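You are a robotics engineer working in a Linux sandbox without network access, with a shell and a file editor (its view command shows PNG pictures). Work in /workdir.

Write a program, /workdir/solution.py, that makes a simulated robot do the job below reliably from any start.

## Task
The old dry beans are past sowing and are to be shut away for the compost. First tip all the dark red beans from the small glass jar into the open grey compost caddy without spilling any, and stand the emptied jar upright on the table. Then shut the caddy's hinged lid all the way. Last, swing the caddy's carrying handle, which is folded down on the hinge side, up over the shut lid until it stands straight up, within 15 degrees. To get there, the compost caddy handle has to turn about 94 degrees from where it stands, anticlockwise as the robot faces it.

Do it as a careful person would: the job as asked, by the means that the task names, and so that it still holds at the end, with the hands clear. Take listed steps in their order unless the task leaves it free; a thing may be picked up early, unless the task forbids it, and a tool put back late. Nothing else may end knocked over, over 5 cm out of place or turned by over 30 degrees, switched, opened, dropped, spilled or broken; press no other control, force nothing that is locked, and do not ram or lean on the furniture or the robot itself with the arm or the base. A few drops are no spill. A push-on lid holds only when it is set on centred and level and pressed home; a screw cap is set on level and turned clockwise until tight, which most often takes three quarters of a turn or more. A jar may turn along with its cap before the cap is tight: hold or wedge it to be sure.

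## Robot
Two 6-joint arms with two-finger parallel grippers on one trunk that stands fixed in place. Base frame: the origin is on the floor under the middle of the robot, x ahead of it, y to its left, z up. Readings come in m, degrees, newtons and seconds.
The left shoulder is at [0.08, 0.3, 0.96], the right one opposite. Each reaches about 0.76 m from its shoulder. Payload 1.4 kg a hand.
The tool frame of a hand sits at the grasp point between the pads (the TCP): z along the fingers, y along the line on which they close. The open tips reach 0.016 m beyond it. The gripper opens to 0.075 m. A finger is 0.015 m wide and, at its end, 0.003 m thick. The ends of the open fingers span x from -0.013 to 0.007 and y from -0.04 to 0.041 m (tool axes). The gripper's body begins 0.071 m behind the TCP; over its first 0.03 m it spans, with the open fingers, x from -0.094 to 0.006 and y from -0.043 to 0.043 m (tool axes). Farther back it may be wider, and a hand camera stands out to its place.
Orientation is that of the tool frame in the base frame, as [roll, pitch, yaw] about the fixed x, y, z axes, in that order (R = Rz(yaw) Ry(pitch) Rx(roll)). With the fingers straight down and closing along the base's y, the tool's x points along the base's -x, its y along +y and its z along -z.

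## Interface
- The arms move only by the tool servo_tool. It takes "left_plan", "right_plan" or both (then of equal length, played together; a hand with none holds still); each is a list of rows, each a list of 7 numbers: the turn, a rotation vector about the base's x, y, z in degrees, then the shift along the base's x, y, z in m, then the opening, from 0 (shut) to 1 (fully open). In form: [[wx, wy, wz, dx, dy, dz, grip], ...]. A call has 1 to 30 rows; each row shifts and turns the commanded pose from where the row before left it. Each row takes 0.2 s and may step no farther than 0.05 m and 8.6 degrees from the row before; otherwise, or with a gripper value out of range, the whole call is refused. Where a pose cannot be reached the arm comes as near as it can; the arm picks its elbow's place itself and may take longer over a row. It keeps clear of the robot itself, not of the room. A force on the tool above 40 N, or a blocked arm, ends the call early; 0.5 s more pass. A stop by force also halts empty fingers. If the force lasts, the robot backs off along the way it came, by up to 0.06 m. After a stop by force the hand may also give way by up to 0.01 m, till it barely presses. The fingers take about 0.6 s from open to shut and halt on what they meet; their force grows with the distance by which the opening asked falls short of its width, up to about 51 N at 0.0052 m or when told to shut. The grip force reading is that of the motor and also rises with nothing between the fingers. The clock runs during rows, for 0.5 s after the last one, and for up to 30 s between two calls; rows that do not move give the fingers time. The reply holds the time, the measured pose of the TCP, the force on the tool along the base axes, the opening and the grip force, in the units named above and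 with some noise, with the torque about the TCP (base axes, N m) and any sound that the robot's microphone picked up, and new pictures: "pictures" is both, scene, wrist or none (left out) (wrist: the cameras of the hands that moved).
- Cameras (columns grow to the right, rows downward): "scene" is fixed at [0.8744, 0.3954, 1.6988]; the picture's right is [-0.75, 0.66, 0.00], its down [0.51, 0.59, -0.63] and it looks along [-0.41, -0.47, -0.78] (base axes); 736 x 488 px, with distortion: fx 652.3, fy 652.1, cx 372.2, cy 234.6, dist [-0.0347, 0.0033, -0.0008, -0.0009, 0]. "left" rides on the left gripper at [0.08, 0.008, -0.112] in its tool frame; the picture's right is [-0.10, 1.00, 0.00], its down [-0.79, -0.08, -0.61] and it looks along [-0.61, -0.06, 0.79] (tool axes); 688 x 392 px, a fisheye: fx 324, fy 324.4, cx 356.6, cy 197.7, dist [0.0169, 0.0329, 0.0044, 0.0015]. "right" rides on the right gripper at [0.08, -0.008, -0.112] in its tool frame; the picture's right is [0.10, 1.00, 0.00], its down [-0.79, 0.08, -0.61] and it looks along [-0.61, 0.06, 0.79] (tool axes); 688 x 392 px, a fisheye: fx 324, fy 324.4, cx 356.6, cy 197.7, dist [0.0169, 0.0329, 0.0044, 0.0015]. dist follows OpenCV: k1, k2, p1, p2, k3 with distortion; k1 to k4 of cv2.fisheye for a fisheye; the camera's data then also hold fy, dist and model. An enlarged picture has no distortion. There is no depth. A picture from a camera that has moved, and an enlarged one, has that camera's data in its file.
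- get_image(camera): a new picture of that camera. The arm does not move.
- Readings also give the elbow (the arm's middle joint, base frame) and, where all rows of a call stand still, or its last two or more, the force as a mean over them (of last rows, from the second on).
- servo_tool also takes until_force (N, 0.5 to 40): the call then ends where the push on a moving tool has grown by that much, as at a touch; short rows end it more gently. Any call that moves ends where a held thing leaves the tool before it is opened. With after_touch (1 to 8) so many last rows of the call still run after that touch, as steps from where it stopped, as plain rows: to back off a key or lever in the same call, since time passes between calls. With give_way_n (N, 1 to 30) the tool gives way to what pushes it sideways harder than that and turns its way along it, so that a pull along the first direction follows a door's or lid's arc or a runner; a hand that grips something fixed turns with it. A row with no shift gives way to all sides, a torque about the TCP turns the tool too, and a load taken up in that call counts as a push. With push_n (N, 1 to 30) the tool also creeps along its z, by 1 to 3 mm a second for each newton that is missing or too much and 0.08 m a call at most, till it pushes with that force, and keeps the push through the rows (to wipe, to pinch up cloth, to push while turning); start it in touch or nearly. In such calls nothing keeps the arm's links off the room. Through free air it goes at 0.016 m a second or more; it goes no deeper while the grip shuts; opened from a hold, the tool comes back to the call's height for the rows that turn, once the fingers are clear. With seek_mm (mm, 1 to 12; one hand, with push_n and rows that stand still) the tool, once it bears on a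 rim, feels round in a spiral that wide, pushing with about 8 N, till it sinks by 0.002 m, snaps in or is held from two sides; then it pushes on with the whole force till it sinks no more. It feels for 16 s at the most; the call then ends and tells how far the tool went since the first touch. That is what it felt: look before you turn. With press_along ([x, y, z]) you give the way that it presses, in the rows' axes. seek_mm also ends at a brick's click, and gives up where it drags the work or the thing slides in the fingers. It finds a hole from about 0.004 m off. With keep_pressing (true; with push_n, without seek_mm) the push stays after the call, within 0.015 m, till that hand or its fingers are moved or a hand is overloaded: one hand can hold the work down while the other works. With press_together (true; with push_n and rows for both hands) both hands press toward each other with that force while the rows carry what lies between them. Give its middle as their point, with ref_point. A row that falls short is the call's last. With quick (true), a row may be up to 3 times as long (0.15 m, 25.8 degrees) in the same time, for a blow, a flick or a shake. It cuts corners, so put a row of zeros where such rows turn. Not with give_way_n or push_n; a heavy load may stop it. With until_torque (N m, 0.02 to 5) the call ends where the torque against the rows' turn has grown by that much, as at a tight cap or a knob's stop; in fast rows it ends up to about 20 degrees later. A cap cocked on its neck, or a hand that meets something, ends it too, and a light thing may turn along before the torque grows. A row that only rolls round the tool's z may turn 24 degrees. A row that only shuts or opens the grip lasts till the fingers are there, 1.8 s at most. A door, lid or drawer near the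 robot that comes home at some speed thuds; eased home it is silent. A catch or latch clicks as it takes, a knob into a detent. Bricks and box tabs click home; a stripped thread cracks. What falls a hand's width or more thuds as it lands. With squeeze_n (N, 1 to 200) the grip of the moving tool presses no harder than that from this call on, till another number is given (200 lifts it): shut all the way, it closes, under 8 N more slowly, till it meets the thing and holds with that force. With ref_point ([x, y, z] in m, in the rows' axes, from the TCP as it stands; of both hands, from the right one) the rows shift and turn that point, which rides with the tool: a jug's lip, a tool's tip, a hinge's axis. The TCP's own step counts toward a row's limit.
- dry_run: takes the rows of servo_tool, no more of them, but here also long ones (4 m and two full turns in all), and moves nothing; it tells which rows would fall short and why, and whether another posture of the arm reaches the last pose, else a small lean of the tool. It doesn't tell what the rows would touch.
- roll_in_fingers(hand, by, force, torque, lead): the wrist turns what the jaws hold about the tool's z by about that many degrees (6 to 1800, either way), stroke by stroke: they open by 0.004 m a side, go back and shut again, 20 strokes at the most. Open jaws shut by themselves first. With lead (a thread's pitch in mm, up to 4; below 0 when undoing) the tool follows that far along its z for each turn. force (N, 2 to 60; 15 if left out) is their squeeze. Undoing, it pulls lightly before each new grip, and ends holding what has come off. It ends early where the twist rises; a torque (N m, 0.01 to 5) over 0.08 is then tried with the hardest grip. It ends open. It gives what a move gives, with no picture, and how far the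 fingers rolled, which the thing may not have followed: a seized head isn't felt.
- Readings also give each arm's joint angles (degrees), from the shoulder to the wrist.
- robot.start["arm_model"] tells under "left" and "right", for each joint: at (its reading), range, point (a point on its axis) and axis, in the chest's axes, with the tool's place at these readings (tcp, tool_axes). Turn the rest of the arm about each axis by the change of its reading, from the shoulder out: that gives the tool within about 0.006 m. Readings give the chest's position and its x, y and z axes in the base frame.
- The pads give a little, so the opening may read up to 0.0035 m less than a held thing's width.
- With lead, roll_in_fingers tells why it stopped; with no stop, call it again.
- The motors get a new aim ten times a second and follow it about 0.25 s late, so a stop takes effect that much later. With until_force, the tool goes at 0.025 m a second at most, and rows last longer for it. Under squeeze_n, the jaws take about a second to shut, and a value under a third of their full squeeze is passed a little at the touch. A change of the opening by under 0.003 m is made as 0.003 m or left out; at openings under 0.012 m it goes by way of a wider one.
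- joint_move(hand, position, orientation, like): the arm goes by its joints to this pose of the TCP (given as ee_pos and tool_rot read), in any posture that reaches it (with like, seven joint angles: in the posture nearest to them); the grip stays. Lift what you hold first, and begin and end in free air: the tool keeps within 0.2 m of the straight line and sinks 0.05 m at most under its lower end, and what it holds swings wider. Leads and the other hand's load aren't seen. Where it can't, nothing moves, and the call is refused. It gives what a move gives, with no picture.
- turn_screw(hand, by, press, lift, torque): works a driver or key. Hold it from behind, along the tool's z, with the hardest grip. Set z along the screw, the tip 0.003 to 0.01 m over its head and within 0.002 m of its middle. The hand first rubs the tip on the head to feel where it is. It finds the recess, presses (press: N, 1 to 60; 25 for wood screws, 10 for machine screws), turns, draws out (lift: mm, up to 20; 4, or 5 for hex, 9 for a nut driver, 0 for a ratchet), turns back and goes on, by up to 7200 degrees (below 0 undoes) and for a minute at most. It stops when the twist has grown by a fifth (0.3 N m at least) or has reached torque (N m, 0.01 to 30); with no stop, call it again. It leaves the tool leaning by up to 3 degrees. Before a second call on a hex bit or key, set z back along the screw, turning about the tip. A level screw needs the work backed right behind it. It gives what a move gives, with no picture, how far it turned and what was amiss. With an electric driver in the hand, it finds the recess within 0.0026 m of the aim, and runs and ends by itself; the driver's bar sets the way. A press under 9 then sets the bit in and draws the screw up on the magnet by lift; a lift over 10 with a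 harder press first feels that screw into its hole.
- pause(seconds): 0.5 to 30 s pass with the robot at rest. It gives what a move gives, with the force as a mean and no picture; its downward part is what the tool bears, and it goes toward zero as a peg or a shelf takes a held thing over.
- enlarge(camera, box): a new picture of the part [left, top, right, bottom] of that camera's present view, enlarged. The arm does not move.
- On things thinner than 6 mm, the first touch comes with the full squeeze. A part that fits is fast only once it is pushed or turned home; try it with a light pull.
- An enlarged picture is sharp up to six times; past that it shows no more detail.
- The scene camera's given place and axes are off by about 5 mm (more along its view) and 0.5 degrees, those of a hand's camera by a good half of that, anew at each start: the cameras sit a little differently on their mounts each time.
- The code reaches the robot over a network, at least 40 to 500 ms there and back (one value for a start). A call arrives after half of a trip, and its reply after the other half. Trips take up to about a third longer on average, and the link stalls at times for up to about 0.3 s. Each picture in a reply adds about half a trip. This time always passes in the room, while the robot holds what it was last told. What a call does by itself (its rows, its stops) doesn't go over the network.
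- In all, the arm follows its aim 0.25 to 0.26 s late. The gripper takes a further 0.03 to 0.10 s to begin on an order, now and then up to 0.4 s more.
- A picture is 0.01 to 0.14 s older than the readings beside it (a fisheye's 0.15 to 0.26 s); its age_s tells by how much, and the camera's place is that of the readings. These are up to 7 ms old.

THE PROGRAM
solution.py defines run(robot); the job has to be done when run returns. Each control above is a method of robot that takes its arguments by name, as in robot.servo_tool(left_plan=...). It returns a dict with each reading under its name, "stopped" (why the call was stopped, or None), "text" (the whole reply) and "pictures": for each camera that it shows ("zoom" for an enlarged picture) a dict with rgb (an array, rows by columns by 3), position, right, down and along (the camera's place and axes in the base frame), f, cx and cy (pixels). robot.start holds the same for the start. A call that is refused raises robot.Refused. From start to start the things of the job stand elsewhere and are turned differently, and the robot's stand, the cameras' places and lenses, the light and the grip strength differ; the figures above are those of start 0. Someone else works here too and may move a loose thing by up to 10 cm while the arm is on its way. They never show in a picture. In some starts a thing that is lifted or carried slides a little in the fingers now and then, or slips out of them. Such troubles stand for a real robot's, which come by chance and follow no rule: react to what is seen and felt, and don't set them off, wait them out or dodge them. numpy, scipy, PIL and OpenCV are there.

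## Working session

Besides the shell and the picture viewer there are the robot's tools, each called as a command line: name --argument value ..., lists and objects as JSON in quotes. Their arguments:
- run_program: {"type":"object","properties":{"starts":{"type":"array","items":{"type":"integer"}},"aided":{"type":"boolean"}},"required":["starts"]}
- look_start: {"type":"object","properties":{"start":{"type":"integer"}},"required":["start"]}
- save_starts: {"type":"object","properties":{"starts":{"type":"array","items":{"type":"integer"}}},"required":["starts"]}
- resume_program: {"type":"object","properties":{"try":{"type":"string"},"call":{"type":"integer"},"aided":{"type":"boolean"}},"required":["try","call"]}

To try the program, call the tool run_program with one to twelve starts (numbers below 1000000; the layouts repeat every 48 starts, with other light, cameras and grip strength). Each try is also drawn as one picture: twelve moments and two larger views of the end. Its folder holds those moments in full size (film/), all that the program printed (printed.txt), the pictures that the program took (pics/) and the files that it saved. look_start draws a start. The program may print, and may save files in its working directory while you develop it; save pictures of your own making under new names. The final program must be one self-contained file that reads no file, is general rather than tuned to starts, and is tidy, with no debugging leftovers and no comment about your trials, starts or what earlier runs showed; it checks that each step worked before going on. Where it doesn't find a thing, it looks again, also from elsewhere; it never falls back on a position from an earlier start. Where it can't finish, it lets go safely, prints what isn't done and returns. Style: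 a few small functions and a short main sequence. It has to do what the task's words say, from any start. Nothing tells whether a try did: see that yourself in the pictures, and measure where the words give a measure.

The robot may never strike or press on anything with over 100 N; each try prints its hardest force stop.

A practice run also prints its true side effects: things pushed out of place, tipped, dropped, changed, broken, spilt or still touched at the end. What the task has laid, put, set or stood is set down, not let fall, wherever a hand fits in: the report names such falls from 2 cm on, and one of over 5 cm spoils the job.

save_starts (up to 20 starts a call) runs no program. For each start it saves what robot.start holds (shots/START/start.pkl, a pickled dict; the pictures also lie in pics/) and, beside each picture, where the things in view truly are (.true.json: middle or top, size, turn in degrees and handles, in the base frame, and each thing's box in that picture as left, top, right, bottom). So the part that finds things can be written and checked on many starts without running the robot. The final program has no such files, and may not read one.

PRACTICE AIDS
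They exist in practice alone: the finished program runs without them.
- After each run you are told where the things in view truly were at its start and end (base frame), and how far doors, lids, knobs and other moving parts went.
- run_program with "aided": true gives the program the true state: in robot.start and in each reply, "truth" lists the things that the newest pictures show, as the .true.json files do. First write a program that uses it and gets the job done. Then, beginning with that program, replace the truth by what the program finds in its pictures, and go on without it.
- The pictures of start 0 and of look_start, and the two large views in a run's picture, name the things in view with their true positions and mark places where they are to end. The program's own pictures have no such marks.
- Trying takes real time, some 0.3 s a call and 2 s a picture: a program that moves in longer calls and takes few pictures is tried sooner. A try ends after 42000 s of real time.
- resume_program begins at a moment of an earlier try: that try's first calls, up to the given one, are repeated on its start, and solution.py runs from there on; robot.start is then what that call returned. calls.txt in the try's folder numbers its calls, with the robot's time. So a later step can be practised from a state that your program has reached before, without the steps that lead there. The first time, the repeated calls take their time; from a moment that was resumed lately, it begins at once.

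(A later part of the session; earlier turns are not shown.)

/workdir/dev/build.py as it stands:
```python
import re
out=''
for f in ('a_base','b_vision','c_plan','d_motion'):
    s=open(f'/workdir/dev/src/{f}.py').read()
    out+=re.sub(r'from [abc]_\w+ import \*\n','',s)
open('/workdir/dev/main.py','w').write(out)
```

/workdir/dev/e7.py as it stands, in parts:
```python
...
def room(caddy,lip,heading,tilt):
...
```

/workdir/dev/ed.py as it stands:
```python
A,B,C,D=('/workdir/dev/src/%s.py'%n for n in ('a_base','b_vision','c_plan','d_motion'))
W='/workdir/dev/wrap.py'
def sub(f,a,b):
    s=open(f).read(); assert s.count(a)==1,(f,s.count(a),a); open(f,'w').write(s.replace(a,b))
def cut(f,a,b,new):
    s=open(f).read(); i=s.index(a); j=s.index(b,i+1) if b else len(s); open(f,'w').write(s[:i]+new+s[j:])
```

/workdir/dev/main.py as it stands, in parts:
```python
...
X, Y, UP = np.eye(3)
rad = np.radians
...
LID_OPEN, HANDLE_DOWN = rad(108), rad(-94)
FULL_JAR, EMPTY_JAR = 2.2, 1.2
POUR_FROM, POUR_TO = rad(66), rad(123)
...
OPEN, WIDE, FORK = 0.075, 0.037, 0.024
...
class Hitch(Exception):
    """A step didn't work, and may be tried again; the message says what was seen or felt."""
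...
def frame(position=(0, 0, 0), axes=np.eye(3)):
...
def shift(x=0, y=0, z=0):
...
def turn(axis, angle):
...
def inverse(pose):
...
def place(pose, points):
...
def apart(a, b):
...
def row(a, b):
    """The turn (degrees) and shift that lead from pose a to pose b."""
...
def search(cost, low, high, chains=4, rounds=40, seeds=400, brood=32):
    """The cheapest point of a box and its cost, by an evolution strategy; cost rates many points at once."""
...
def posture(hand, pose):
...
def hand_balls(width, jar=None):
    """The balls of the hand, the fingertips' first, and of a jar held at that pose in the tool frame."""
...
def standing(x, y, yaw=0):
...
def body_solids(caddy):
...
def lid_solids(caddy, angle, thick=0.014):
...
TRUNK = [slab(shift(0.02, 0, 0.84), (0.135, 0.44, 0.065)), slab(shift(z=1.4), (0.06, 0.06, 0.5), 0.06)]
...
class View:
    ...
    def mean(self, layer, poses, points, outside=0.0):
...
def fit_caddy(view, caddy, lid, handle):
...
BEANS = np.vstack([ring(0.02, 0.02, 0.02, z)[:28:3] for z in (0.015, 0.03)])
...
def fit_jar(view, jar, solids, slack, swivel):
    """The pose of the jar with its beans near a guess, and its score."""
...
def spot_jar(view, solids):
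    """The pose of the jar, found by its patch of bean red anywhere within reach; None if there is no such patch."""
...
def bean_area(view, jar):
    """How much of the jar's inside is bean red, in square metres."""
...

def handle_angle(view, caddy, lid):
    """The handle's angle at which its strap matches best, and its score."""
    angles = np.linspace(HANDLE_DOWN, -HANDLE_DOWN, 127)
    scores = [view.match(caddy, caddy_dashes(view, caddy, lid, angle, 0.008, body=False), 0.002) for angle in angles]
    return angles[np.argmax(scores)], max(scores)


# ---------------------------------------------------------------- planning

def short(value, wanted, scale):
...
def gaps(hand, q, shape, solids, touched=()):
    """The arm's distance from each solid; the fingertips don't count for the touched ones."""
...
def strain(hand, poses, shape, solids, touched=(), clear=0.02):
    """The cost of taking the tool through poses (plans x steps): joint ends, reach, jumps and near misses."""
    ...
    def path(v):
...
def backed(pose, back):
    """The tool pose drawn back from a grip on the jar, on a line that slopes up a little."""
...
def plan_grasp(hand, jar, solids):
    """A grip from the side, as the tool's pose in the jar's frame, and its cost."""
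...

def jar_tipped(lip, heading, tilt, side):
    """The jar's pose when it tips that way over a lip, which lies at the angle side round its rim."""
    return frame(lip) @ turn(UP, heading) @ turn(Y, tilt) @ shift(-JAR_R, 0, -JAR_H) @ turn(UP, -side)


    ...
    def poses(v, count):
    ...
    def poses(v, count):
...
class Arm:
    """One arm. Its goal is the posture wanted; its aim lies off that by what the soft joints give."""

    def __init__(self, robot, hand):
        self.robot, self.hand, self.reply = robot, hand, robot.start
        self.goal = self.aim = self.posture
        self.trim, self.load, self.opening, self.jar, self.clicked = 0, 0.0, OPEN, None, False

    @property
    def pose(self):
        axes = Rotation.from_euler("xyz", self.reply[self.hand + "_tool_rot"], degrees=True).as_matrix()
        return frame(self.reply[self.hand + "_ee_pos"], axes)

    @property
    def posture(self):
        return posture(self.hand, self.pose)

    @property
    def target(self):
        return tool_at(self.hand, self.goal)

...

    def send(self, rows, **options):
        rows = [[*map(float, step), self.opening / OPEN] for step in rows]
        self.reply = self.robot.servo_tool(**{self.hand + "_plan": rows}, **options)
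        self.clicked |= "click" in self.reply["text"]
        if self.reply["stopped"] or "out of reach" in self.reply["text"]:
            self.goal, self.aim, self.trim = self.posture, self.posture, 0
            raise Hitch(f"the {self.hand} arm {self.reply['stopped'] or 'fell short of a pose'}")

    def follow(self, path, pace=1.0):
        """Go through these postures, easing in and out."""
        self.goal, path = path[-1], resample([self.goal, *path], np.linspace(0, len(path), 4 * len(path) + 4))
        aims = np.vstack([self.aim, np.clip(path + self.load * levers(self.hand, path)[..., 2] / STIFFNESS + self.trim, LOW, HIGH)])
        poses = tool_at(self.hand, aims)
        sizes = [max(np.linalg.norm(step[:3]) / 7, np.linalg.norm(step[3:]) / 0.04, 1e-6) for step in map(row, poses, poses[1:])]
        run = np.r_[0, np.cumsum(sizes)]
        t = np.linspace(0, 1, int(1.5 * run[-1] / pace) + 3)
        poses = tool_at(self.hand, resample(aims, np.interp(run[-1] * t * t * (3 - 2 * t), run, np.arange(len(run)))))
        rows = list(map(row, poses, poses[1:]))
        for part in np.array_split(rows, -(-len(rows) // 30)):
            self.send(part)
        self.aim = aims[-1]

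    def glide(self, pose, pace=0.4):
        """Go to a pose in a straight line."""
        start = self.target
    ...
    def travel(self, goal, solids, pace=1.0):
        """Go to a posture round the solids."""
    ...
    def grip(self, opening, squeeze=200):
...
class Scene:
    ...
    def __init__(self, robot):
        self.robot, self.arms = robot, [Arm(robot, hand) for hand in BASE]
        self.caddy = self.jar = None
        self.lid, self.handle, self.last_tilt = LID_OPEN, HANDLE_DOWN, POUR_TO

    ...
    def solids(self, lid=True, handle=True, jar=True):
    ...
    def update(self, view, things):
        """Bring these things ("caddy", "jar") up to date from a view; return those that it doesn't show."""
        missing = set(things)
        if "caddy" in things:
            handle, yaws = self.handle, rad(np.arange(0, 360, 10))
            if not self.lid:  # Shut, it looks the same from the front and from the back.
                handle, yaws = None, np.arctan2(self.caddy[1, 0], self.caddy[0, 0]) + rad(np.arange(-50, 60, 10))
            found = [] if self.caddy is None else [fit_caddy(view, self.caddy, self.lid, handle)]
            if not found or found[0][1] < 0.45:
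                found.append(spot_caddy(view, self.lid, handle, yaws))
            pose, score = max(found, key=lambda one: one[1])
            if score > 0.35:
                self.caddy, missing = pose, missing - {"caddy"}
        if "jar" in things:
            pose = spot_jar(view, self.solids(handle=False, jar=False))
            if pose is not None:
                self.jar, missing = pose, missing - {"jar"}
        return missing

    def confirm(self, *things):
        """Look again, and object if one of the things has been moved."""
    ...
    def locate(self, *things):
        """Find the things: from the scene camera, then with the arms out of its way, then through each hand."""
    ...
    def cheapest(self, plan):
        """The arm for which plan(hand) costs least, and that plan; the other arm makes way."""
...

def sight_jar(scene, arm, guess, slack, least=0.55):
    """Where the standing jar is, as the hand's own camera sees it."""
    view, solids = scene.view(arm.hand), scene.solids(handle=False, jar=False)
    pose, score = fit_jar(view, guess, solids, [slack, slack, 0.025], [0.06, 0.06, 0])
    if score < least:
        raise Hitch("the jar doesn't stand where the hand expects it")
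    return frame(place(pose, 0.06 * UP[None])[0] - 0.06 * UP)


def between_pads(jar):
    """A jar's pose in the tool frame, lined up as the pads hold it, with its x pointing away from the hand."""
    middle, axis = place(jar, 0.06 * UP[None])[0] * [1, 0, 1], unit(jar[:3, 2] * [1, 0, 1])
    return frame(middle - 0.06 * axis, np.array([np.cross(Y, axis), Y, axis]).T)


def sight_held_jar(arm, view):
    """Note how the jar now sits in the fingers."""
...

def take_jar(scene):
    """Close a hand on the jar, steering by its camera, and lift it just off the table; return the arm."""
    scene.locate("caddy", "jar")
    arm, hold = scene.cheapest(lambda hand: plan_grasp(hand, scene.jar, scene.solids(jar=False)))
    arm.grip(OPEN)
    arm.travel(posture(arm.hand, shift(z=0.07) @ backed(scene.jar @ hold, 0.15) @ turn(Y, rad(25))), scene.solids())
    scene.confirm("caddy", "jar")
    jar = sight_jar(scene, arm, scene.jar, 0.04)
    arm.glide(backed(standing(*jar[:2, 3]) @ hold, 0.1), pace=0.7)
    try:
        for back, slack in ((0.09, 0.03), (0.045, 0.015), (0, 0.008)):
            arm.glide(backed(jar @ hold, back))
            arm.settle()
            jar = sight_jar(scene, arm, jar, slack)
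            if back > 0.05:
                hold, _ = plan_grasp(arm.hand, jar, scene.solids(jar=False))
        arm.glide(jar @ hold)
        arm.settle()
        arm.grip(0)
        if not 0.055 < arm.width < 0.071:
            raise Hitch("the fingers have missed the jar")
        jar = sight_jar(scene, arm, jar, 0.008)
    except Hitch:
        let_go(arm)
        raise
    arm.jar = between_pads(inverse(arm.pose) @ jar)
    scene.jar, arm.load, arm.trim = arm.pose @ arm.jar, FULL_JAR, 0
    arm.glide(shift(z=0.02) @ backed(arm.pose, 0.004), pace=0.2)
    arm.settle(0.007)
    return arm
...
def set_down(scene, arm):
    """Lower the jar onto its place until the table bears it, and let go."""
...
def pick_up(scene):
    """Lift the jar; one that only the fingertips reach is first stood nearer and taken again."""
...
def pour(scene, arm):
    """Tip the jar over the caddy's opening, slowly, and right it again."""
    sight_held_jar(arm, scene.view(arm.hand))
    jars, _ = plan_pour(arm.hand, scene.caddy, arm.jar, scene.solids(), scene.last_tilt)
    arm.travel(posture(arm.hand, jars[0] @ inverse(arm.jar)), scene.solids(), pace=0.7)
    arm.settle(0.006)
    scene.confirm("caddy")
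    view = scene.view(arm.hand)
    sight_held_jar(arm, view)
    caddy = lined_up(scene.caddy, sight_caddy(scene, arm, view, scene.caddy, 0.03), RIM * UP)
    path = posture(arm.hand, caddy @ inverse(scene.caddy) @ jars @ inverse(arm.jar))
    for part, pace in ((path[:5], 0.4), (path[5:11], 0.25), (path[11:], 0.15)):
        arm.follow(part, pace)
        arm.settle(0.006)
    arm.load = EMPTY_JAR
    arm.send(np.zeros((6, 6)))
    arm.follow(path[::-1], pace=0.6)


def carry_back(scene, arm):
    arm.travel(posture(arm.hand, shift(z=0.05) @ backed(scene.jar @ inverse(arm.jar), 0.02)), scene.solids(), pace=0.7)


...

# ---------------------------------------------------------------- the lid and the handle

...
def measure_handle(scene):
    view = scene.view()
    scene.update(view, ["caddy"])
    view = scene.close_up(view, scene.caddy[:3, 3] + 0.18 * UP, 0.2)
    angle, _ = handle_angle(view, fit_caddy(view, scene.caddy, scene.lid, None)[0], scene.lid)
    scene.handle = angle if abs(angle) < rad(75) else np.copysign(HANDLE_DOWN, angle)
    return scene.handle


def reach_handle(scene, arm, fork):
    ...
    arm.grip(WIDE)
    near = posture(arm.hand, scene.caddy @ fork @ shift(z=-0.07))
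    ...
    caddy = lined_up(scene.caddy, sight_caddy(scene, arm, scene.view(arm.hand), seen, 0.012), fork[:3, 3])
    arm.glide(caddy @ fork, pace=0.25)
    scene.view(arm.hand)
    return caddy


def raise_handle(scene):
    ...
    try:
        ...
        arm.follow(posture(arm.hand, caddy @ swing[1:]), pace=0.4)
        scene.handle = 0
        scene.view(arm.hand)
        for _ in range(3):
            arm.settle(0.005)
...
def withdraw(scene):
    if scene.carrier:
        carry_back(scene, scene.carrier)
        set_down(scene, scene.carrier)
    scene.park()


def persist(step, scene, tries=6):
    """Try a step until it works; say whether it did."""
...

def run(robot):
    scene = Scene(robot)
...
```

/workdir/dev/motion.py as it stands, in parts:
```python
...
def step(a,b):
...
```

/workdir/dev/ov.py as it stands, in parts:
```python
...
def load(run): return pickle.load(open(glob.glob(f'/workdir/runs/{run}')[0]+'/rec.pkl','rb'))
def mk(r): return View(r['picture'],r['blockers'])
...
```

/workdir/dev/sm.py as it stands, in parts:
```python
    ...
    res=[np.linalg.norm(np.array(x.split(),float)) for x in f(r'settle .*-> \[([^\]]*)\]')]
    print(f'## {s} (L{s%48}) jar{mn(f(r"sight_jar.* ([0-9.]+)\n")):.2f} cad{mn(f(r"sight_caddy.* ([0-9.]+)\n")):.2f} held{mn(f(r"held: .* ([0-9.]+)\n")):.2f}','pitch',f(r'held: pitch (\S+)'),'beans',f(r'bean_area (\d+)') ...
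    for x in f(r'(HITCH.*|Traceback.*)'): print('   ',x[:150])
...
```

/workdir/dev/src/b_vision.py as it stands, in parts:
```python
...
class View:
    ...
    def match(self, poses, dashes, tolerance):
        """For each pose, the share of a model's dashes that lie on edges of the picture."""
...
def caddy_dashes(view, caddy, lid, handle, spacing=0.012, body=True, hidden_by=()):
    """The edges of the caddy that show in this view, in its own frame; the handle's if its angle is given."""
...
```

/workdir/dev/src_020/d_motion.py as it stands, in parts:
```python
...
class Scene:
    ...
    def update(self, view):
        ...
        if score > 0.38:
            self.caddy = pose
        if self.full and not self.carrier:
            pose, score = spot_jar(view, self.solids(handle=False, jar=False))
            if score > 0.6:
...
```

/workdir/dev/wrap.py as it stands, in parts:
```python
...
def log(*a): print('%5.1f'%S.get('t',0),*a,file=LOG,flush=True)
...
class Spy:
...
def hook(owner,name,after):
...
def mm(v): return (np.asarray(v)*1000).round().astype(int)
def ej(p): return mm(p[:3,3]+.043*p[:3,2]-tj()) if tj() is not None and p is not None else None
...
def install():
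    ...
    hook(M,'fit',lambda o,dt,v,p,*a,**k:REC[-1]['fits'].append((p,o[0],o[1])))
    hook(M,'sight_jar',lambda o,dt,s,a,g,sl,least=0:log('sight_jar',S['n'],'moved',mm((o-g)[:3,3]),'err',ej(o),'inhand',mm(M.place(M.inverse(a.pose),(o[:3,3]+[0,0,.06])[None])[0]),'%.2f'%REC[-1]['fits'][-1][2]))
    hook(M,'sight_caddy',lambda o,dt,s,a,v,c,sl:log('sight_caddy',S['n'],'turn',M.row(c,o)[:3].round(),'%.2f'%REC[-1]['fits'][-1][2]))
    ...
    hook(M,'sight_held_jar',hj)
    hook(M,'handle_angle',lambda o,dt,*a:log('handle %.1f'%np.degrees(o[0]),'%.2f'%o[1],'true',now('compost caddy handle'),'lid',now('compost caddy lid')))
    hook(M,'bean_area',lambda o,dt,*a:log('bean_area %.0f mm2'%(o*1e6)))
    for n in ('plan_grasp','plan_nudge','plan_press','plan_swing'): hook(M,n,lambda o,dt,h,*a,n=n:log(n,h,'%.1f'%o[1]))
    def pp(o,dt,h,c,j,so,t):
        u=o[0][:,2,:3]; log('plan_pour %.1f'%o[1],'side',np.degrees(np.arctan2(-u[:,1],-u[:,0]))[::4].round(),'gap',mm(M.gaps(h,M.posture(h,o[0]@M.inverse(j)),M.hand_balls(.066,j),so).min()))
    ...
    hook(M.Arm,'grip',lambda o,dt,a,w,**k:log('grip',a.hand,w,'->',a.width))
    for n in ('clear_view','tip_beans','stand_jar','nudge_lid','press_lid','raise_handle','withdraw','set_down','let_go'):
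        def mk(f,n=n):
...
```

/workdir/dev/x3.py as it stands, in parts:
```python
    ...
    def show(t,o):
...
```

View /workdir/dev/v.png

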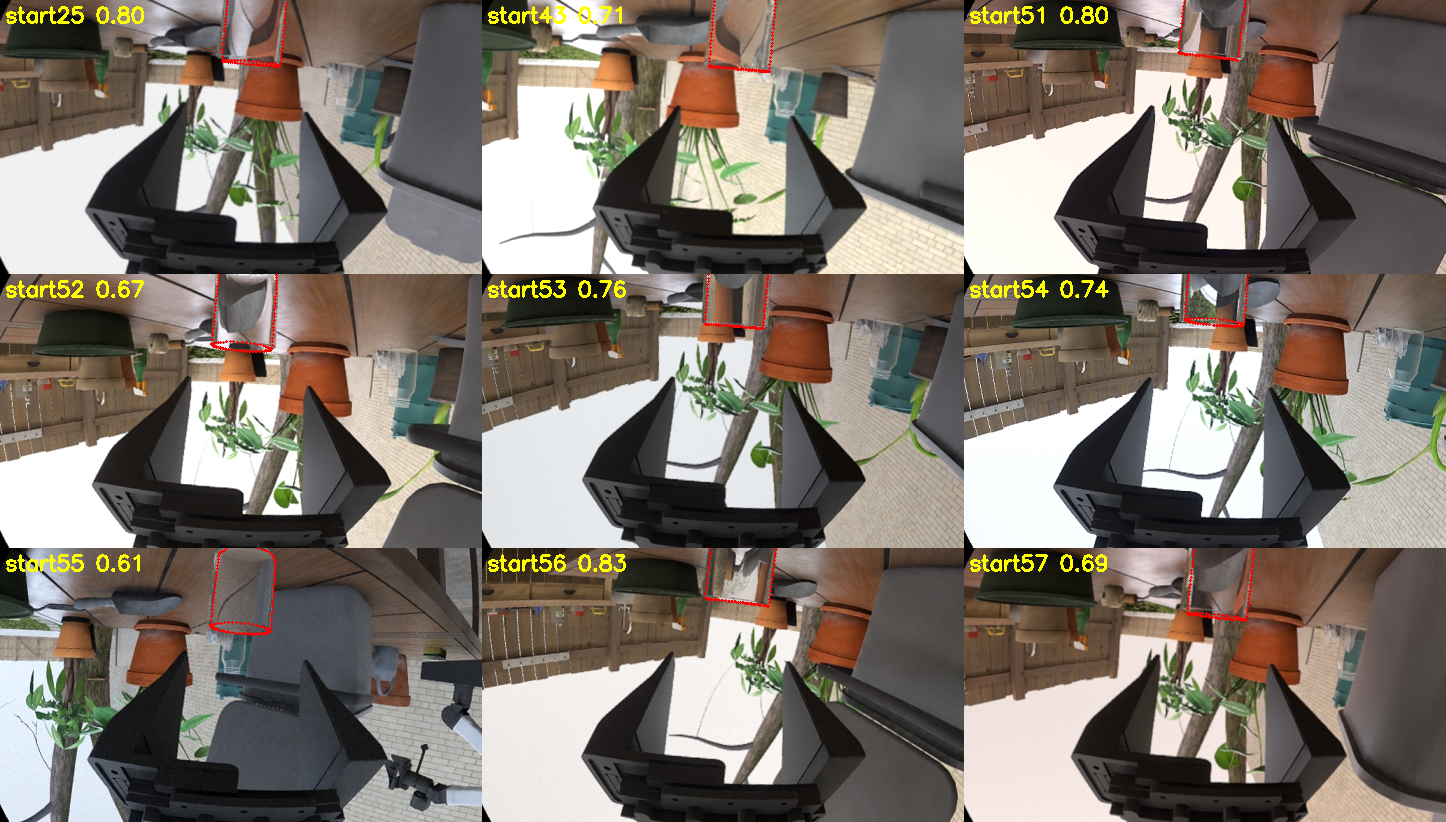

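```bash
cd /workdir/dev; for d in ../runs/025_start* ../runs/026_start*; do echo -n "${d: -7} "; grep -o "handle [-0-9.]* [0-9.]* true [-0-9.]*" $d/log.txt | awk '{printf "%s/%s(%s)  ",$2,$5,$3}'; echo; done; grep -h "sight_jar" ../runs/026_start*/log.txt | awk '{print $NF}' | sort -n | head -5 | tr '\n' ' '; grep -h "^ *[0-9.]* end" ../runs/026*/log.txt | tr '\n' ' '; grep -h HITCH ../runs/02[56]*/log.txt | cut -c7-120 | sort | uniq -c
```

```text
start15 -94.0/-94.0(0.58)  -10.4/-9.6(0.74)  1.5/1.7(0.71)  1.5/1.7(0.72)  
start22 -94.0/-94.0(0.73)  -4.5/-3.0(0.63)  0.0/1.8(0.62)  1.5/1.9(0.68)  
start25 -88.0/-94.0(0.57)  -16.4/-15.8(0.60)  1.5/1.1(0.54)  1.5/1.1(0.69)  
start34 -89.5/-94.0(0.61)  0.0/0.7(0.64)  0.0/0.7(0.62)  
start40 -94.0/-94.0(0.60)  -3.0/-3.6(0.44)  -3.0/-3.6(0.47)  
start47 -94.0/-94.0(0.59)  1.5/1.8(0.55)  1.5/1.8(0.54)  
start50 
start51 -89.5/-94.0(0.60)  -3.0/-1.7(0.57)  -3.0/-1.7(0.56)  
start52 -94.0/-94.0(0.73)  -1.5/-1.5(0.62)  -1.5/-1.5(0.61)  
start53 -92.5/-94.0(0.65)  -3.0/-2.5(0.65)  -3.0/-2.5(0.65)  
start54 -83.6/-94.0(0.58)  -83.6/-2.7(0.73)  -4.5/-2.7(0.60)  
start55 -91.0/-94.0(0.67)  -1.5/-2.7(0.65)  -1.5/-2.7(0.54)  
start56 -88.0/-94.0(0.47)  1.5/0.8(0.59)  1.5/0.9(0.67)  
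start57 -94.0/-94.0(0.58)  -6.0/-5.2(0.61)  1.5/0.8(0.68)  0.0/0.8(0.66)  
start58 -94.0/-94.0(0.74)  -3.0/-3.1(0.68)  -3.0/-3.1(0.63)  
start59 -94.0/-94.0(0.73)  0.0/0.2(0.69)  0.0/0.2(0.70)  
start61 -91.0/-94.0(0.51)  -1.5/-1.8(0.58)  -1.5/-1.8(0.69)  
start62 -94.0/-94.0(0.72)  -3.0/-3.3(0.60)  -3.0/-3.3(0.63)  
0.58 0.62 0.66 0.68 0.69 847.5 end real 826 241.1 end real 363 257.8 end real 381 204.1 end real 303 286.6 end real 452 236.4 end real 353 203.7 end real 307 295.3 end real 403 269.6 end real 377 325.9 end real 477 240.5 end real 338 232.9 end real 356       1 HITCH clear_view the left arm fell short of a pose
      5 HITCH tip_beans the jar doesn't stand where the hand expects it
      1 HITCH tip_beans the right arm stopped in row 14 (right hand): the held thing left the tool; the commanded pose is 
```

```bash
cd /workdir/dev; cat > r8.py <<'E'
from ov import *
np.set_printoptions(precision=2)
A=np.linspace(HANDLE_DOWN,-HANDLE_DOWN,127); out=[]
for d in sorted(glob.glob('/workdir/runs/02[456]_start*')):
    R=pickle.load(open(d+'/rec.pkl','rb'))
    for r in R:
        if r['step']=='raise_handle' and r['camera']=='scene' and r['picture'].get('dist') is None and r['fits']:
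            v=mk(r); c=r['fits'][0][1]; t=r['truth']['compost caddy handle']['now']
            ds=[caddy_dashes(v,c,0,a,.008,body=False) for a in A]
            s=np.array([v.match(c,x,.002) for x in ds]); n=np.array([len(x) for x in ds])
            out.append((d[-11:],r['n'],t,s,n))
pickle.dump(out,open('hs.pkl','wb'))
E
OMP_NUM_THREADS=1 python r8.py; python - <<'E'
import pickle,numpy as np
O=pickle.load(open('/workdir/dev/hs.pkl','rb')); A=np.linspace(-94,94,127); print(len(O))
for name,f in [('plain',lambda s,n:s),('z.25',lambda s,n:(s-.25)*np.sqrt(n)/10),('z.3',lambda s,n:(s-.3)*np.sqrt(n)/10),('n.3',lambda s,n:(s-.3)*n/100)]:
    m=[]
    for d,k,t,s,n in O:
        z=f(s,n); near=np.abs(A-t)<(15 if t<-80 else 8); i=np.argmax(np.where(near,z,-9)); j=np.argmax(np.where(near,-9,z))
        m.append((round(z[i]-z[j],2),d,k,t,round(s[i],2),int(n[i]),round(A[j]),round(s[j],2),int(n[j])))
    print(name); [print('  ',*x) for x in sorted(m)[:5]]
E
```

```text
82
plain
   -0.65 024_start43 134 -8.8 0.13 108 9 0.79 87
   -0.62 024_start43 107 -23.1 0.02 108 22 0.65 104
   -0.52 024_start43 104 -11.6 0.05 109 10 0.57 102
   -0.44 024_start43 116 -94.0 0.14 96 94 0.58 66
   -0.4 024_start43 114 -94.0 0.13 96 94 0.53 66
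z.25
   -0.64 024_start43 107 -23.1 0.02 108 22 0.65 104
   -0.62 024_start43 134 -8.8 0.13 108 9 0.79 87
   -0.53 024_start43 104 -11.6 0.05 109 10 0.57 102
   -0.38 024_start43 116 -94.0 0.14 96 94 0.58 66
   -0.37 024_start43 114 -94.0 0.13 96 88 0.52 87
z.3
   -0.64 024_start43 107 -23.1 0.02 108 22 0.65 104
   -0.63 024_start43 134 -8.8 0.13 108 9 0.79 87
   -0.54 024_start43 104 -11.6 0.05 109 10 0.57 102
   -0.38 024_start43 116 -94.0 0.14 96 94 0.58 66
   -0.37 024_start43 114 -94.0 0.13 96 88 0.52 87
n.3
   -0.66 024_start43 107 -23.1 0.02 108 22 0.65 104
   -0.6 024_start43 134 -8.8 0.13 108 9 0.79 87
   -0.55 024_start43 104 -11.6 0.05 109 10 0.57 102
   -0.35 024_start43 114 -94.0 0.13 96 88 0.52 87
   -0.34 024_start43 116 -94.0 0.14 96 88 0.51 87
```

```bash
cd /workdir/dev; python - <<'E'
import pickle,numpy as np
O=[o for o in pickle.load(open('/workdir/dev/hs.pkl','rb')) if o[0]!='024_start43']; A=np.linspace(-94,94,127); print(len(O))
for name,f in [('plain',lambda s,n:s),('z.25',lambda s,n:(s-.25)*np.sqrt(n)/10),('n.2',lambda s,n:(s-.2)*n/100),('n.3',lambda s,n:(s-.3)*n/100)]:
    m=[]
    for d,k,t,s,n in O:
        z=f(s,n); near=np.abs(A-t)<(19 if t<-80 else 8); i=np.argmax(np.where(near,z,-9)); j=np.argmax(np.where(near,-9,z))
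        m.append((float(round(z[i]-z[j],2)),d,k,t,round(s[i],2),int(n[i]),round(A[j]),round(s[j],2),int(n[j])))
    print(name); [print('  ',*x) for x in sorted(m)[:6]]
E
```

```text
73
plain
   -0.26 024_start25 122 -9.0 0.28 107 7 0.54 108
   -0.17 024_start25 129 -6.1 0.45 108 4 0.61 108
   -0.12 026_start54 121 -2.7 0.61 75 -84 0.73 21
   0.06 024_start22 187 1.0 0.61 111 -9 0.54 106
   0.07 024_start12 77 -94.0 0.48 88 57 0.42 102
   0.07 026_start61 76 -94.0 0.51 89 58 0.44 104
z.25
   -0.27 024_start25 122 -9.0 0.28 107 7 0.54 108
   -0.17 024_start25 129 -6.1 0.45 108 4 0.61 108
   0.05 024_start12 77 -94.0 0.48 88 57 0.42 102
   0.05 026_start61 76 -94.0 0.51 89 58 0.44 104
   0.06 026_start54 103 -94.0 0.58 65 67 0.45 102
   0.06 026_start54 121 -2.7 0.61 75 -78 0.64 41
n.2
   -0.29 024_start25 122 -9.0 0.28 107 7 0.54 108
   -0.18 024_start25 129 -6.1 0.45 108 4 0.61 108
   -0.0 026_start54 103 -94.0 0.48 91 67 0.45 102
   0.03 024_start12 77 -94.0 0.48 88 57 0.42 102
   0.03 026_start61 76 -94.0 0.51 89 58 0.44 104
   0.04 026_start56 66 -94.0 0.47 88 60 0.39 102
n.3
   -0.28 024_start25 122 -9.0 0.28 107 7 0.54 108
   -0.18 024_start25 129 -6.1 0.45 108 4 0.61 108
   0.03 026_start54 103 -94.0 0.58 65 67 0.45 102
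   0.04 024_start12 77 -94.0 0.48 88 57 0.42 102
   0.04 026_start61 76 -94.0 0.51 89 58 0.44 104
   0.06 026_start56 66 -94.0 0.47 88 60 0.39 102
```

```bash
cd /workdir/dev; python - <<'E'
import pickle,numpy as np
O=[o for o in pickle.load(open('/workdir/dev/hs.pkl','rb')) if o[0] not in('024_start43','024_start25')]; A=np.linspace(-94,94,127); print(len(O))
ok=(np.abs(A)<31)|(np.abs(A)>82)
for name,f in [('plain',lambda s,n:s),('z.25',lambda s,n:(s-.25)*np.sqrt(n)/10)]:
    m=[]
    for d,k,t,s,n in O:
        z=np.where(ok,f(s,n),-9); near=np.abs(A-t)<(19 if t<-80 else 8); i=np.argmax(np.where(near,z,-9)); j=np.argmax(np.where(near,-9,z))
        m.append((float(round(z[i]-z[j],2)),d,k,t,round(s[i],2),int(n[i]),round(A[j]),round(s[j],2),int(n[j])))
    print(name); [print('  ',*x) for x in sorted(m)[:8]]
print(sorted(set(round(o[2]) for o in O)))
E
diff src/b_vision.py src_026/b_vision.py | head -50
```

```text
70
plain
   -0.12 026_start54 121 -2.7 0.61 75 -84 0.73 21
   0.06 024_start22 187 1.0 0.61 111 -9 0.54 106
   0.09 024_start22 193 1.0 0.68 111 -9 0.59 110
   0.11 025_start22 48 1.8 0.62 110 -7 0.51 110
   0.11 025_start22 54 1.9 0.68 110 -7 0.57 110
   0.13 026_start54 127 -2.7 0.6 108 -13 0.47 108
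   0.14 025_start34 27 -94.0 0.61 102 -19 0.48 113
   0.15 025_start40 42 -3.6 0.44 85 4 0.29 79
z.25
   0.07 024_start22 187 1.0 0.61 111 -9 0.54 106
   0.09 026_start54 121 -2.7 0.61 75 -84 0.73 21
   0.1 024_start22 193 1.0 0.68 111 -9 0.59 110
   0.11 025_start22 54 1.9 0.68 110 -7 0.57 110
   0.12 025_start22 48 1.8 0.62 110 -7 0.51 110
   0.12 025_start34 27 -94.0 0.61 102 -19 0.48 113
   0.13 026_start54 127 -2.7 0.6 108 -13 0.47 108
   0.14 025_start40 42 -3.6 0.44 85 4 0.29 79
[-94, -16, -13, -10, -6, -5, -4, -3, -2, -1, 0, 1, 2]
15,17c15
<         tint = np.log((rgb + 10) / (g[..., None] + 10))
<         more_red, _, more_blue = cv2.split(tint - np.median(tint, (0, 1)))
<         self.red = np.clip(np.min([more_red + more_blue, 2 * (more_red - more_blue), 0.5 + more_blue], 0) / 0.12 - 1, 0, 1)
---
>         self.red = np.clip(((r - g - 2 * np.maximum(g - b, 0)) / (r + 20) - 0.1) / 0.15, 0, 1)
214,220c212,221
<     """The pose of the jar, found by its patch of bean red anywhere within reach; None if there is no such patch."""
<     poses = standing(*(c.ravel() for c in np.meshgrid(np.arange(0.15, 0.9, 0.008), np.arange(-0.9, 0.9, 0.008))))
<     in_reach = np.min([apart(poses, standing(*base[:2])) for base in BASE.values()], 0) < 0.82
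<     poses = poses[in_reach & (distance(poses[:, :3, 3] + 0.04 * UP, solids[0]) > 0.01)]
<     patch = view.mean(view.red, poses, BEANS) - view.mean(view.red, poses, ring(0.06, 0.06, 0.06, 0.02)[::2])
<     if patch.max() > 0.4:
<         return fit_jar(view, poses[patch.argmax()], solids, [0.03, 0.03, 0], [0, 0, 0])[0]
---
>     """The likeliest pose of the jar of beans anywhere on the table, and its score."""
>     poses = standing(*(c.ravel() for c in np.meshgrid(np.arange(0.1, 1.0, 0.008), np.arange(-0.9, 0.7, 0.008))))
>     red = view.mean(view.red, poses, BEANS)
>     red[distance(poses[:, :3, 3] + 0.04 * UP, solids[0]) < 0.01] = 0
>     found = [(poses[0], 0.0)]
>     while red.max() > 0.15 and len(found) < 4:
>         best = poses[red.argmax()]
>         found.append(fit_jar(view, best, solids, [0.03, 0.03, 0], [0, 0, 0]))
>         red[apart(poses, best) < 0.06] = 0
>     return max(found, key=lambda one: one[1])
```

```bash
cd /workdir/dev; grep -H "has moved" ../runs/*/log.txt | grep HITCH | cut -c9-120; cat tr.py; for r in 020 024 026; do for d in ../runs/${r}_start*; do python tr.py $(basename $d) | awk -v d=$(basename $d) '{s=$0; gsub(/[\[\]]/," ",s); print d, $0}' | python -c "
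import sys,re
for l in sys.stdin:
    m=re.search(r'\[(.*?)\]',l)
    if m and max(abs(float(v)) for v in m.group(1).split()[:2])>25: print(l.rstrip()[:150])"; done; done
```

```text
020_start1/log.txt:241.6 HITCH shut_lid the caddy has moved
020_start1/log.txt:290.1 HITCH shut_lid the caddy has moved
import sys,pickle,glob,numpy as np
C=pickle.load(open(glob.glob(f'/workdir/runs/{sys.argv[1]}')[0]+'/calls.pkl','rb'))
last={}
for c in C:
    t=c['truth']; o=[]
    for n,k in (('jar of bean seeds','jar'),('compost caddy','caddy')):
        if n in t:
            p=np.array(t[n]['centre'])*1e3; y=t[n]['yaw']
            if k in last and (np.abs(p-last[k][0]).max()>2.5 or (k=='caddy' and abs(y-last[k][1])>1.5)) and (k=='caddy' or max(p[2],last[k][0][2])<790): o.append('%s %s turn %.0f'%(k,(p-last[k][0]).round(),y-last[k][1]))
            last[k]=(p,y)
    if o: print(c['n'],c['step'],c['kind'],*o)
024_start25 116 raise_handle servo_tool caddy [  5. -39.   0.] turn 5Traceback (most recent call last):
  File "/workdir/dev/tr.py", line 2, in <module>
    C=pickle.load(open(glob.glob(f'/workdir/runs/{sys.argv[1]}')[0]+'/calls.pkl','rb'))
                  ~~~~^^^^^^^^^^^^^^^^^^^^^^^^^^^^^^^^^^^^^^^^^^^^^^^^^^^^^^^^^^^^^^^^
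FileNotFoundError: [Errno 2] No such file or directory: '/workdir/runs/020_start0/calls.pkl'
Traceback (most recent call last):
  File "/workdir/dev/tr.py", line 2, in <module>
    C=pickle.load(open(glob.glob(f'/workdir/runs/{sys.argv[1]}')[0]+'/calls.pkl','rb'))
                  ~~~~^^^^^^^^^^^^^^^^^^^^^^^^^^^^^^^^^^^^^^^^^^^^^^^^^^^^^^^^^^^^^^^^
FileNotFoundError: [Errno 2] No such file or directory: '/workdir/runs/020_start1/calls.pkl'
Traceback (most recent call last):
  File "/workdir/dev/tr.py", line 2, in <module>
    C=pickle.load(open(glob.glob(f'/workdir/runs/{sys.argv[1]}')[0]+'/calls.pkl','rb'))
                  ~~~~^^^^^^^^^^^^^^^^^^^^^^^^^^^^^^^^^^^^^^^^^^^^^^^^^^^^^^^^^^^^^^^^
FileNotFoundError: [Errno 2] No such file or directory: '/workdir/runs/020_start12/calls.pkl'
Traceback (most recent call last):
  File "/workdir/dev/tr.py", line 2, in <module>
    C=pickle.load(open(glob.glob(f'/workdir/runs/{sys.argv[1]}')[0]+'/calls.pkl','rb'))
                  ~~~~^^^^^^^^^^^^^^^^^^^^^^^^^^^^^^^^^^^^^^^^^^^^^^^^^^^^^^^^^^^^^^^^
FileNotFoundError: [Errno 2] No such file or directory: '/workdir/runs/020_start22/calls.pkl'
Traceback (most recent call last):
  File "/workdir/dev/tr.py", line 2, in <module>
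    C=pickle.load(open(glob.glob(f'/workdir/runs/{sys.argv[1]}')[0]+'/calls.pkl','rb'))
                  ~~~~^^^^^^^^^^^^^^^^^^^^^^^^^^^^^^^^^^^^^^^^^^^^^^^^^^^^^^^^^^^^^^^^
FileNotFoundError: [Errno 2] No such file or directory: '/workdir/runs/020_start25/calls.pkl'
Traceback (most recent call last):
  File "/workdir/dev/tr.py", line 2, in <module>
    C=pickle.load(open(glob.glob(f'/workdir/runs/{sys.argv[1]}')[0]+'/calls.pkl','rb'))
                  ~~~~^^^^^^^^^^^^^^^^^^^^^^^^^^^^^^^^^^^^^^^^^^^^^^^^^^^^^^^^^^^^^^^^
FileNotFoundError: [Errno 2] No such file or directory: '/workdir/runs/020_start30/calls.pkl'
```

```bash
cd /workdir/dev; python - <<'E'
from ed import *
sub(B,'''    if patch.max() > 0.4:
        return fit_jar(view, poses[patch.argmax()], solids, [0.03, 0.03, 0], [0, 0, 0])[0]
''','''    patch *= view.mean(view.light, poses, BEANS) < np.median(view.light) - 0.1
    return fit_jar(view, poses[patch.argmax()], solids, [0.03, 0.03, 0], [0, 0, 0])[0] if patch.max() > 0.4 else None
''')
sub(B,"found by its patch of bean red anywhere","found by its patch of dark red anywhere")
cut(B,"def handle_angle(",None,'''def handle_angle(view, caddy, lid):
    """The angle at which the handle's strap shows most clearly, of those at which it stays: folded down, or about upright."""
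    def evidence(angle):
        dashes = caddy_dashes(view, caddy, lid, angle, 0.008, body=False)
        return (view.match(caddy, dashes, 0.002) - 0.25) * np.sqrt(len(dashes))

    angle = max(rad(np.r_[-94:-82:1.5, -30:31:1.5, 83.5:95:1.5]), key=evidence)
    return angle if abs(angle) < rad(60) else np.copysign(HANDLE_DOWN, angle)
''')
sub(C,'''def jar_tipped(''','''def plan_rest(hand, jar, held, solids):
    """The nearest pose to this one at which the hand, holding the jar so, has room to stand it and draw back."""
    def pose(v):
        return shift(v[..., 0], v[..., 1]) @ jar @ turn(UP, v[..., 2])

    def cost(v):
        tool = (pose(v) @ inverse(held))[:, None]
        return (strain(hand, tool, hand_balls(OPEN, held), solids) + strain(hand, backed(tool, [0.09]), hand_balls(OPEN), solids)
                + np.abs(v) @ [400, 400, 30])

    return pose(search(cost, [-0.12, -0.12, -0.8], [0.12, 0.12, 0.8], chains=2, rounds=25)[0])


def jar_tipped(''')

sub(D,'''            raise Hitch(f"the {self.hand} arm {self.reply['stopped'] or 'fell short of a pose'}")
''','''            raise Hitch(f"the {self.hand} arm {self.reply['stopped'] or 'fell short of a pose'}")
        if self.has_lost_jar:
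            raise Hitch("the jar has slipped out of the fingers")
''')
sub(D,'''    def send(self''','''    @property
    def has_lost_jar(self):
        return self.jar is not None and self.width < 0.05

    def send(self''')
sub(D,'''            raise Hitch("the jar has slipped out of the fingers")
''','''            raise Hitch("the jar has slipped out of the fingers")
''')
sub(D,'''        if self.reply["stopped"] or "out of reach" in self.reply["text"]:
            self.goal, self.aim, self.trim = self.posture, self.posture, 0
            raise Hitch(f"the {self.hand} arm {self.reply['stopped'] or 'fell short of a pose'}")
        if self.has_lost_jar:
            raise Hitch("the jar has slipped out of the fingers")
''','''        trouble = self.reply["stopped"] or "out of reach" in self.reply["text"] and "fell short of a pose"
        if trouble:
            self.goal, self.aim, self.trim = self.posture, self.posture, 0
            raise Hitch(f"the {self.hand} arm {trouble}")
''')
sub(D,'''        self.aim = aims[-1]
''','''        self.aim = aims[-1]
        if self.has_lost_jar:
            raise Hitch("the jar has slipped out of the fingers")
''')
sub(D,"self.lid, self.handle, self.last_tilt = LID_OPEN, HANDLE_DOWN, POUR_TO","self.lid, self.handle, self.last_tilt, self.poured = LID_OPEN, HANDLE_DOWN, POUR_TO, False")
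sub(D,'''        """Bring these things ("caddy", "jar") up to date from a view; return those that it doesn't show."""
''','''        """Bring these things ("caddy", "jar") up to date from a view; return those that are still to be found.

        The caddy can hide the jar, so a jar that has been seen counts as found until a hand misses it.
        """
''')
sub(D,'''            if pose is not None:
                self.jar, missing = pose, missing - {"jar"}
''','''            self.jar = self.jar if pose is None else pose
            if self.jar is not None:
                missing.remove("jar")
''')
sub(D,'''                self.caddy, missing = pose, missing - {"caddy"}
''','''                self.caddy = pose
                missing.remove("caddy")
''')
cut(D,"def sight_jar(","def between_pads",'''def sight_jar(scene, view, guess, slack, least=0.55):
    """Where the standing jar is, as a hand's own camera sees it."""
    pose, score = fit_jar(view, guess, scene.solids(handle=False, jar=False), [slack, slack, 0.025], [0.06, 0.06, 0])
    if score < least:
        raise Hitch("the jar doesn't stand where the hand expects it")
    return frame(place(pose, 0.06 * UP[None])[0] - 0.06 * UP)


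''')
cut(D,"def take_jar(","    try:\n        for back",'''def face_jar(scene):
    """Bring an open hand to where it looks down at the jar; return the arm and the grip that it would take."""
    arm, hold = scene.cheapest(lambda hand: plan_grasp(hand, scene.jar, scene.solids(jar=False)))
    arm.grip(OPEN)
    arm.travel(posture(arm.hand, shift(z=0.07) @ backed(scene.jar @ hold, 0.15) @ turn(Y, rad(25))), scene.solids())
    return arm, hold


def find_jar(scene):
    """Face the full jar; return the arm, its grip and the jar's pose for that hand."""
    scene.locate("caddy", "jar")
    arm, hold = face_jar(scene)
    scene.confirm("caddy", "jar")
    view = scene.view(arm.hand)
    seen = spot_jar(view, scene.solids(handle=False, jar=False))
    if seen is not None and apart(seen, scene.jar) > 0.05:
        scene.jar = seen
        arm, hold = face_jar(scene)
        view = scene.view(arm.hand)
    try:
        return arm, hold, sight_jar(scene, view, scene.jar, 0.04)
    except Hitch:
        scene.jar = None
        raise


def take_jar(scene):
    """Close a hand on the jar, steering by its camera, and lift it just off the table; return the arm."""
    arm, hold, jar = find_jar(scene)
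    arm.glide(backed(standing(*jar[:2, 3]) @ hold, 0.1), pace=0.7)
''')
sub(D,"jar = sight_jar(scene, arm, jar, slack)","jar = sight_jar(scene, scene.view(arm.hand), jar, slack)")
sub(D,"jar = sight_jar(scene, arm, jar, 0.008)","jar = sight_jar(scene, scene.view(arm.hand), jar, 0.008)")
cut(D,"def carry_back(","# ---------------------------------------------------------------- the lid",'''def put_back(scene, arm):
    """Stand the jar where it stood, or as near to there as there is room."""
    scene.jar = plan_rest(arm.hand, scene.jar, arm.jar, scene.solids())
    arm.travel(posture(arm.hand, shift(z=0.05) @ backed(scene.jar @ inverse(arm.jar), 0.02)), scene.solids(), pace=0.7)
    sight_held_jar(arm, scene.view(arm.hand))
    set_down(scene, arm)


def empty_jar(scene):
    """Tip the beans into the caddy and put the jar back; then see that it stands there empty."""
    if not scene.poured:
        pour(scene, scene.carrier or pick_up(scene))
    if scene.carrier:
        put_back(scene, scene.carrier)
    view = scene.view(face_jar(scene)[0].hand)
    if bean_area(view, sight_jar(scene, view, scene.jar, 0.04, least=0.2)) > 1e-4:
        scene.poured, scene.last_tilt = False, scene.last_tilt + rad(4)
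        raise Hitch("there are beans left in the jar")


''')
sub(D,"    arm.load = EMPTY_JAR\n","    scene.poured, arm.load = True, EMPTY_JAR\n")
sub(D,'''    angle, _ = handle_angle(view, fit_caddy(view, scene.caddy, scene.lid, None)[0], scene.lid)
    scene.handle = angle if abs(angle) < rad(75) else np.copysign(HANDLE_DOWN, angle)
''','''    scene.handle = handle_angle(view, fit_caddy(view, scene.caddy, scene.lid, None)[0], scene.lid)
''')
sub(D,'''    arm.glide(caddy @ fork, pace=0.25)
    scene.view(arm.hand)
''','''    arm.glide(caddy @ fork, pace=0.25)
''')
sub(D,'''        scene.handle = 0
        scene.view(arm.hand)
''','''        scene.handle = 0
''')
sub(D,'''        carry_back(scene, scene.carrier)
        set_down(scene, scene.carrier)
''','''        put_back(scene, scene.carrier)
''')
cut(D,"def persist(","def run(",'''def note_slip(scene):
    """If the jar has slipped out, expect it under the hand, and lift the fingers clear of it."""
    arm = scene.carrier
    if arm and arm.has_lost_jar:
        scene.jar = standing(*(arm.pose @ arm.jar)[:2, 3])
        arm.jar, arm.load = None, 0.0
        arm.glide(shift(z=0.04) @ arm.target)


def persist(step, scene, tries=6):
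    """Try a step until it works; say whether it did."""
    for _ in range(tries):
        try:
            note_slip(scene)
            step(scene)
            return True
        except (Hitch, scene.robot.Refused) as hitch:
            print(f"{step.__name__}: {hitch}")
    return False


STEPS = [(clear_view, "moving the arms out of the camera's way"),
         (empty_jar, "tipping all the beans into the caddy and standing the jar on the table"),
         (nudge_lid, "lowering the lid"), (press_lid, "pressing the lid shut"), (raise_handle, "standing the handle straight up")]


''')
sub(W,"lambda o,dt,s,a,g,sl,least=0:log('sight_jar',S['n'],'moved',mm((o-g)[:3,3]),'err',ej(o),'inhand',mm(M.place(M.inverse(a.pose),","lambda o,dt,s,v,g,sl,least=0:log('sight_jar' if least!=.2 else 'empty_jar',S['n'],'moved',mm((o-g)[:3,3]),'err',ej(o),'inhand',mm(M.place(M.inverse(REC[-1]['pose']),")
sub(W,"log('handle %.1f'%np.degrees(o[0]),'%.2f'%o[1],","log('handle %.1f'%np.degrees(o),'-',")
sub(W,"'tip_beans','stand_jar',","'empty_jar',")
sub(W,"    def pp(o","    hook(M,'plan_rest',lambda o,dt,h,j,*a:log('plan_rest',mm(M.row(j,o)[3:5]),'%.0f'%M.row(j,o)[2]))\n    def pp(o")
sub('/workdir/dev/sm.py',"""'beans',f(""","""'empty',f(r'empty_jar \\d.* ([0-9.]+)\\n'),'rest',f(r'plan_rest (.*)'),'beans',f(""")
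E
python build.py; python -m pyflakes main.py 2>/dev/null; OMP_NUM_THREADS=1 python r6.py | head -12; OMP_NUM_THREADS=1 python - <<'E'
import sys; sys.path.insert(0,'/workdir/dev')
from ov import *
R=load('026_start51'); r=[r for r in R if r['held'] is not None][-1]
so=body_solids(r['caddy'])+lid_solids(r['caddy'],LID_OPEN)+TRUNK
held=inverse(r['pose'])@r['held']
print(row(r['jar'],plan_rest('right',r['jar'],held,so))*[1,1,1,1e3,1e3,1e3])
c=frame((r['jar'][:3,3]-r['caddy'][:3,3])*[.6,.6,0])@r['caddy']; so=body_solids(c)+lid_solids(c,LID_OPEN)+TRUNK
p=plan_rest('right',r['jar'],held,so); print(row(r['jar'],p)*[1,1,1,1e3,1e3,1e3],gaps('right',posture('right',p@inverse(held)),hand_balls(OPEN,held),so)*1e3)
E
```

```text
scene 0 10 found 0 med 0 max 0 | found 0 med 0 max 0 |
scene 0.05 10 found 0 med 0 max 0 | found 0 med 0 max 0 |
scene 0.5 8 found 5 med 10 max 15 | found 5 med 10 max 15 |
scene 0.9 123 found 123 med 8 max 28 | found 123 med 8 max 30 |
hand 0 67 found 1 med 41 max 41 | found 0 med 0 max 0 |
hand 0.05 21 found 8 med 33 max 108 | found 6 med 37 max 112 |
hand 0.5 19 found 17 med 15 max 78 | found 12 med 15 max 903 |
hand 0.9 70 found 68 med 17 max 86 | found 60 med 15 max 56 |
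s10 right [ 0.55 77.83 -1.  ]
s30 left [ 0.5  65.28 -1.  ]
s32 left [  0.4  108.39 111.62]
s34 left [ 0.6  -1.   94.44]
[-0.  -0.   0.  -0.   0.1  0. ]
[ -0.   -0.    0.3  -0.4 -76.6   0. ] [ 17.1  20.1 100.5 265.9]
```

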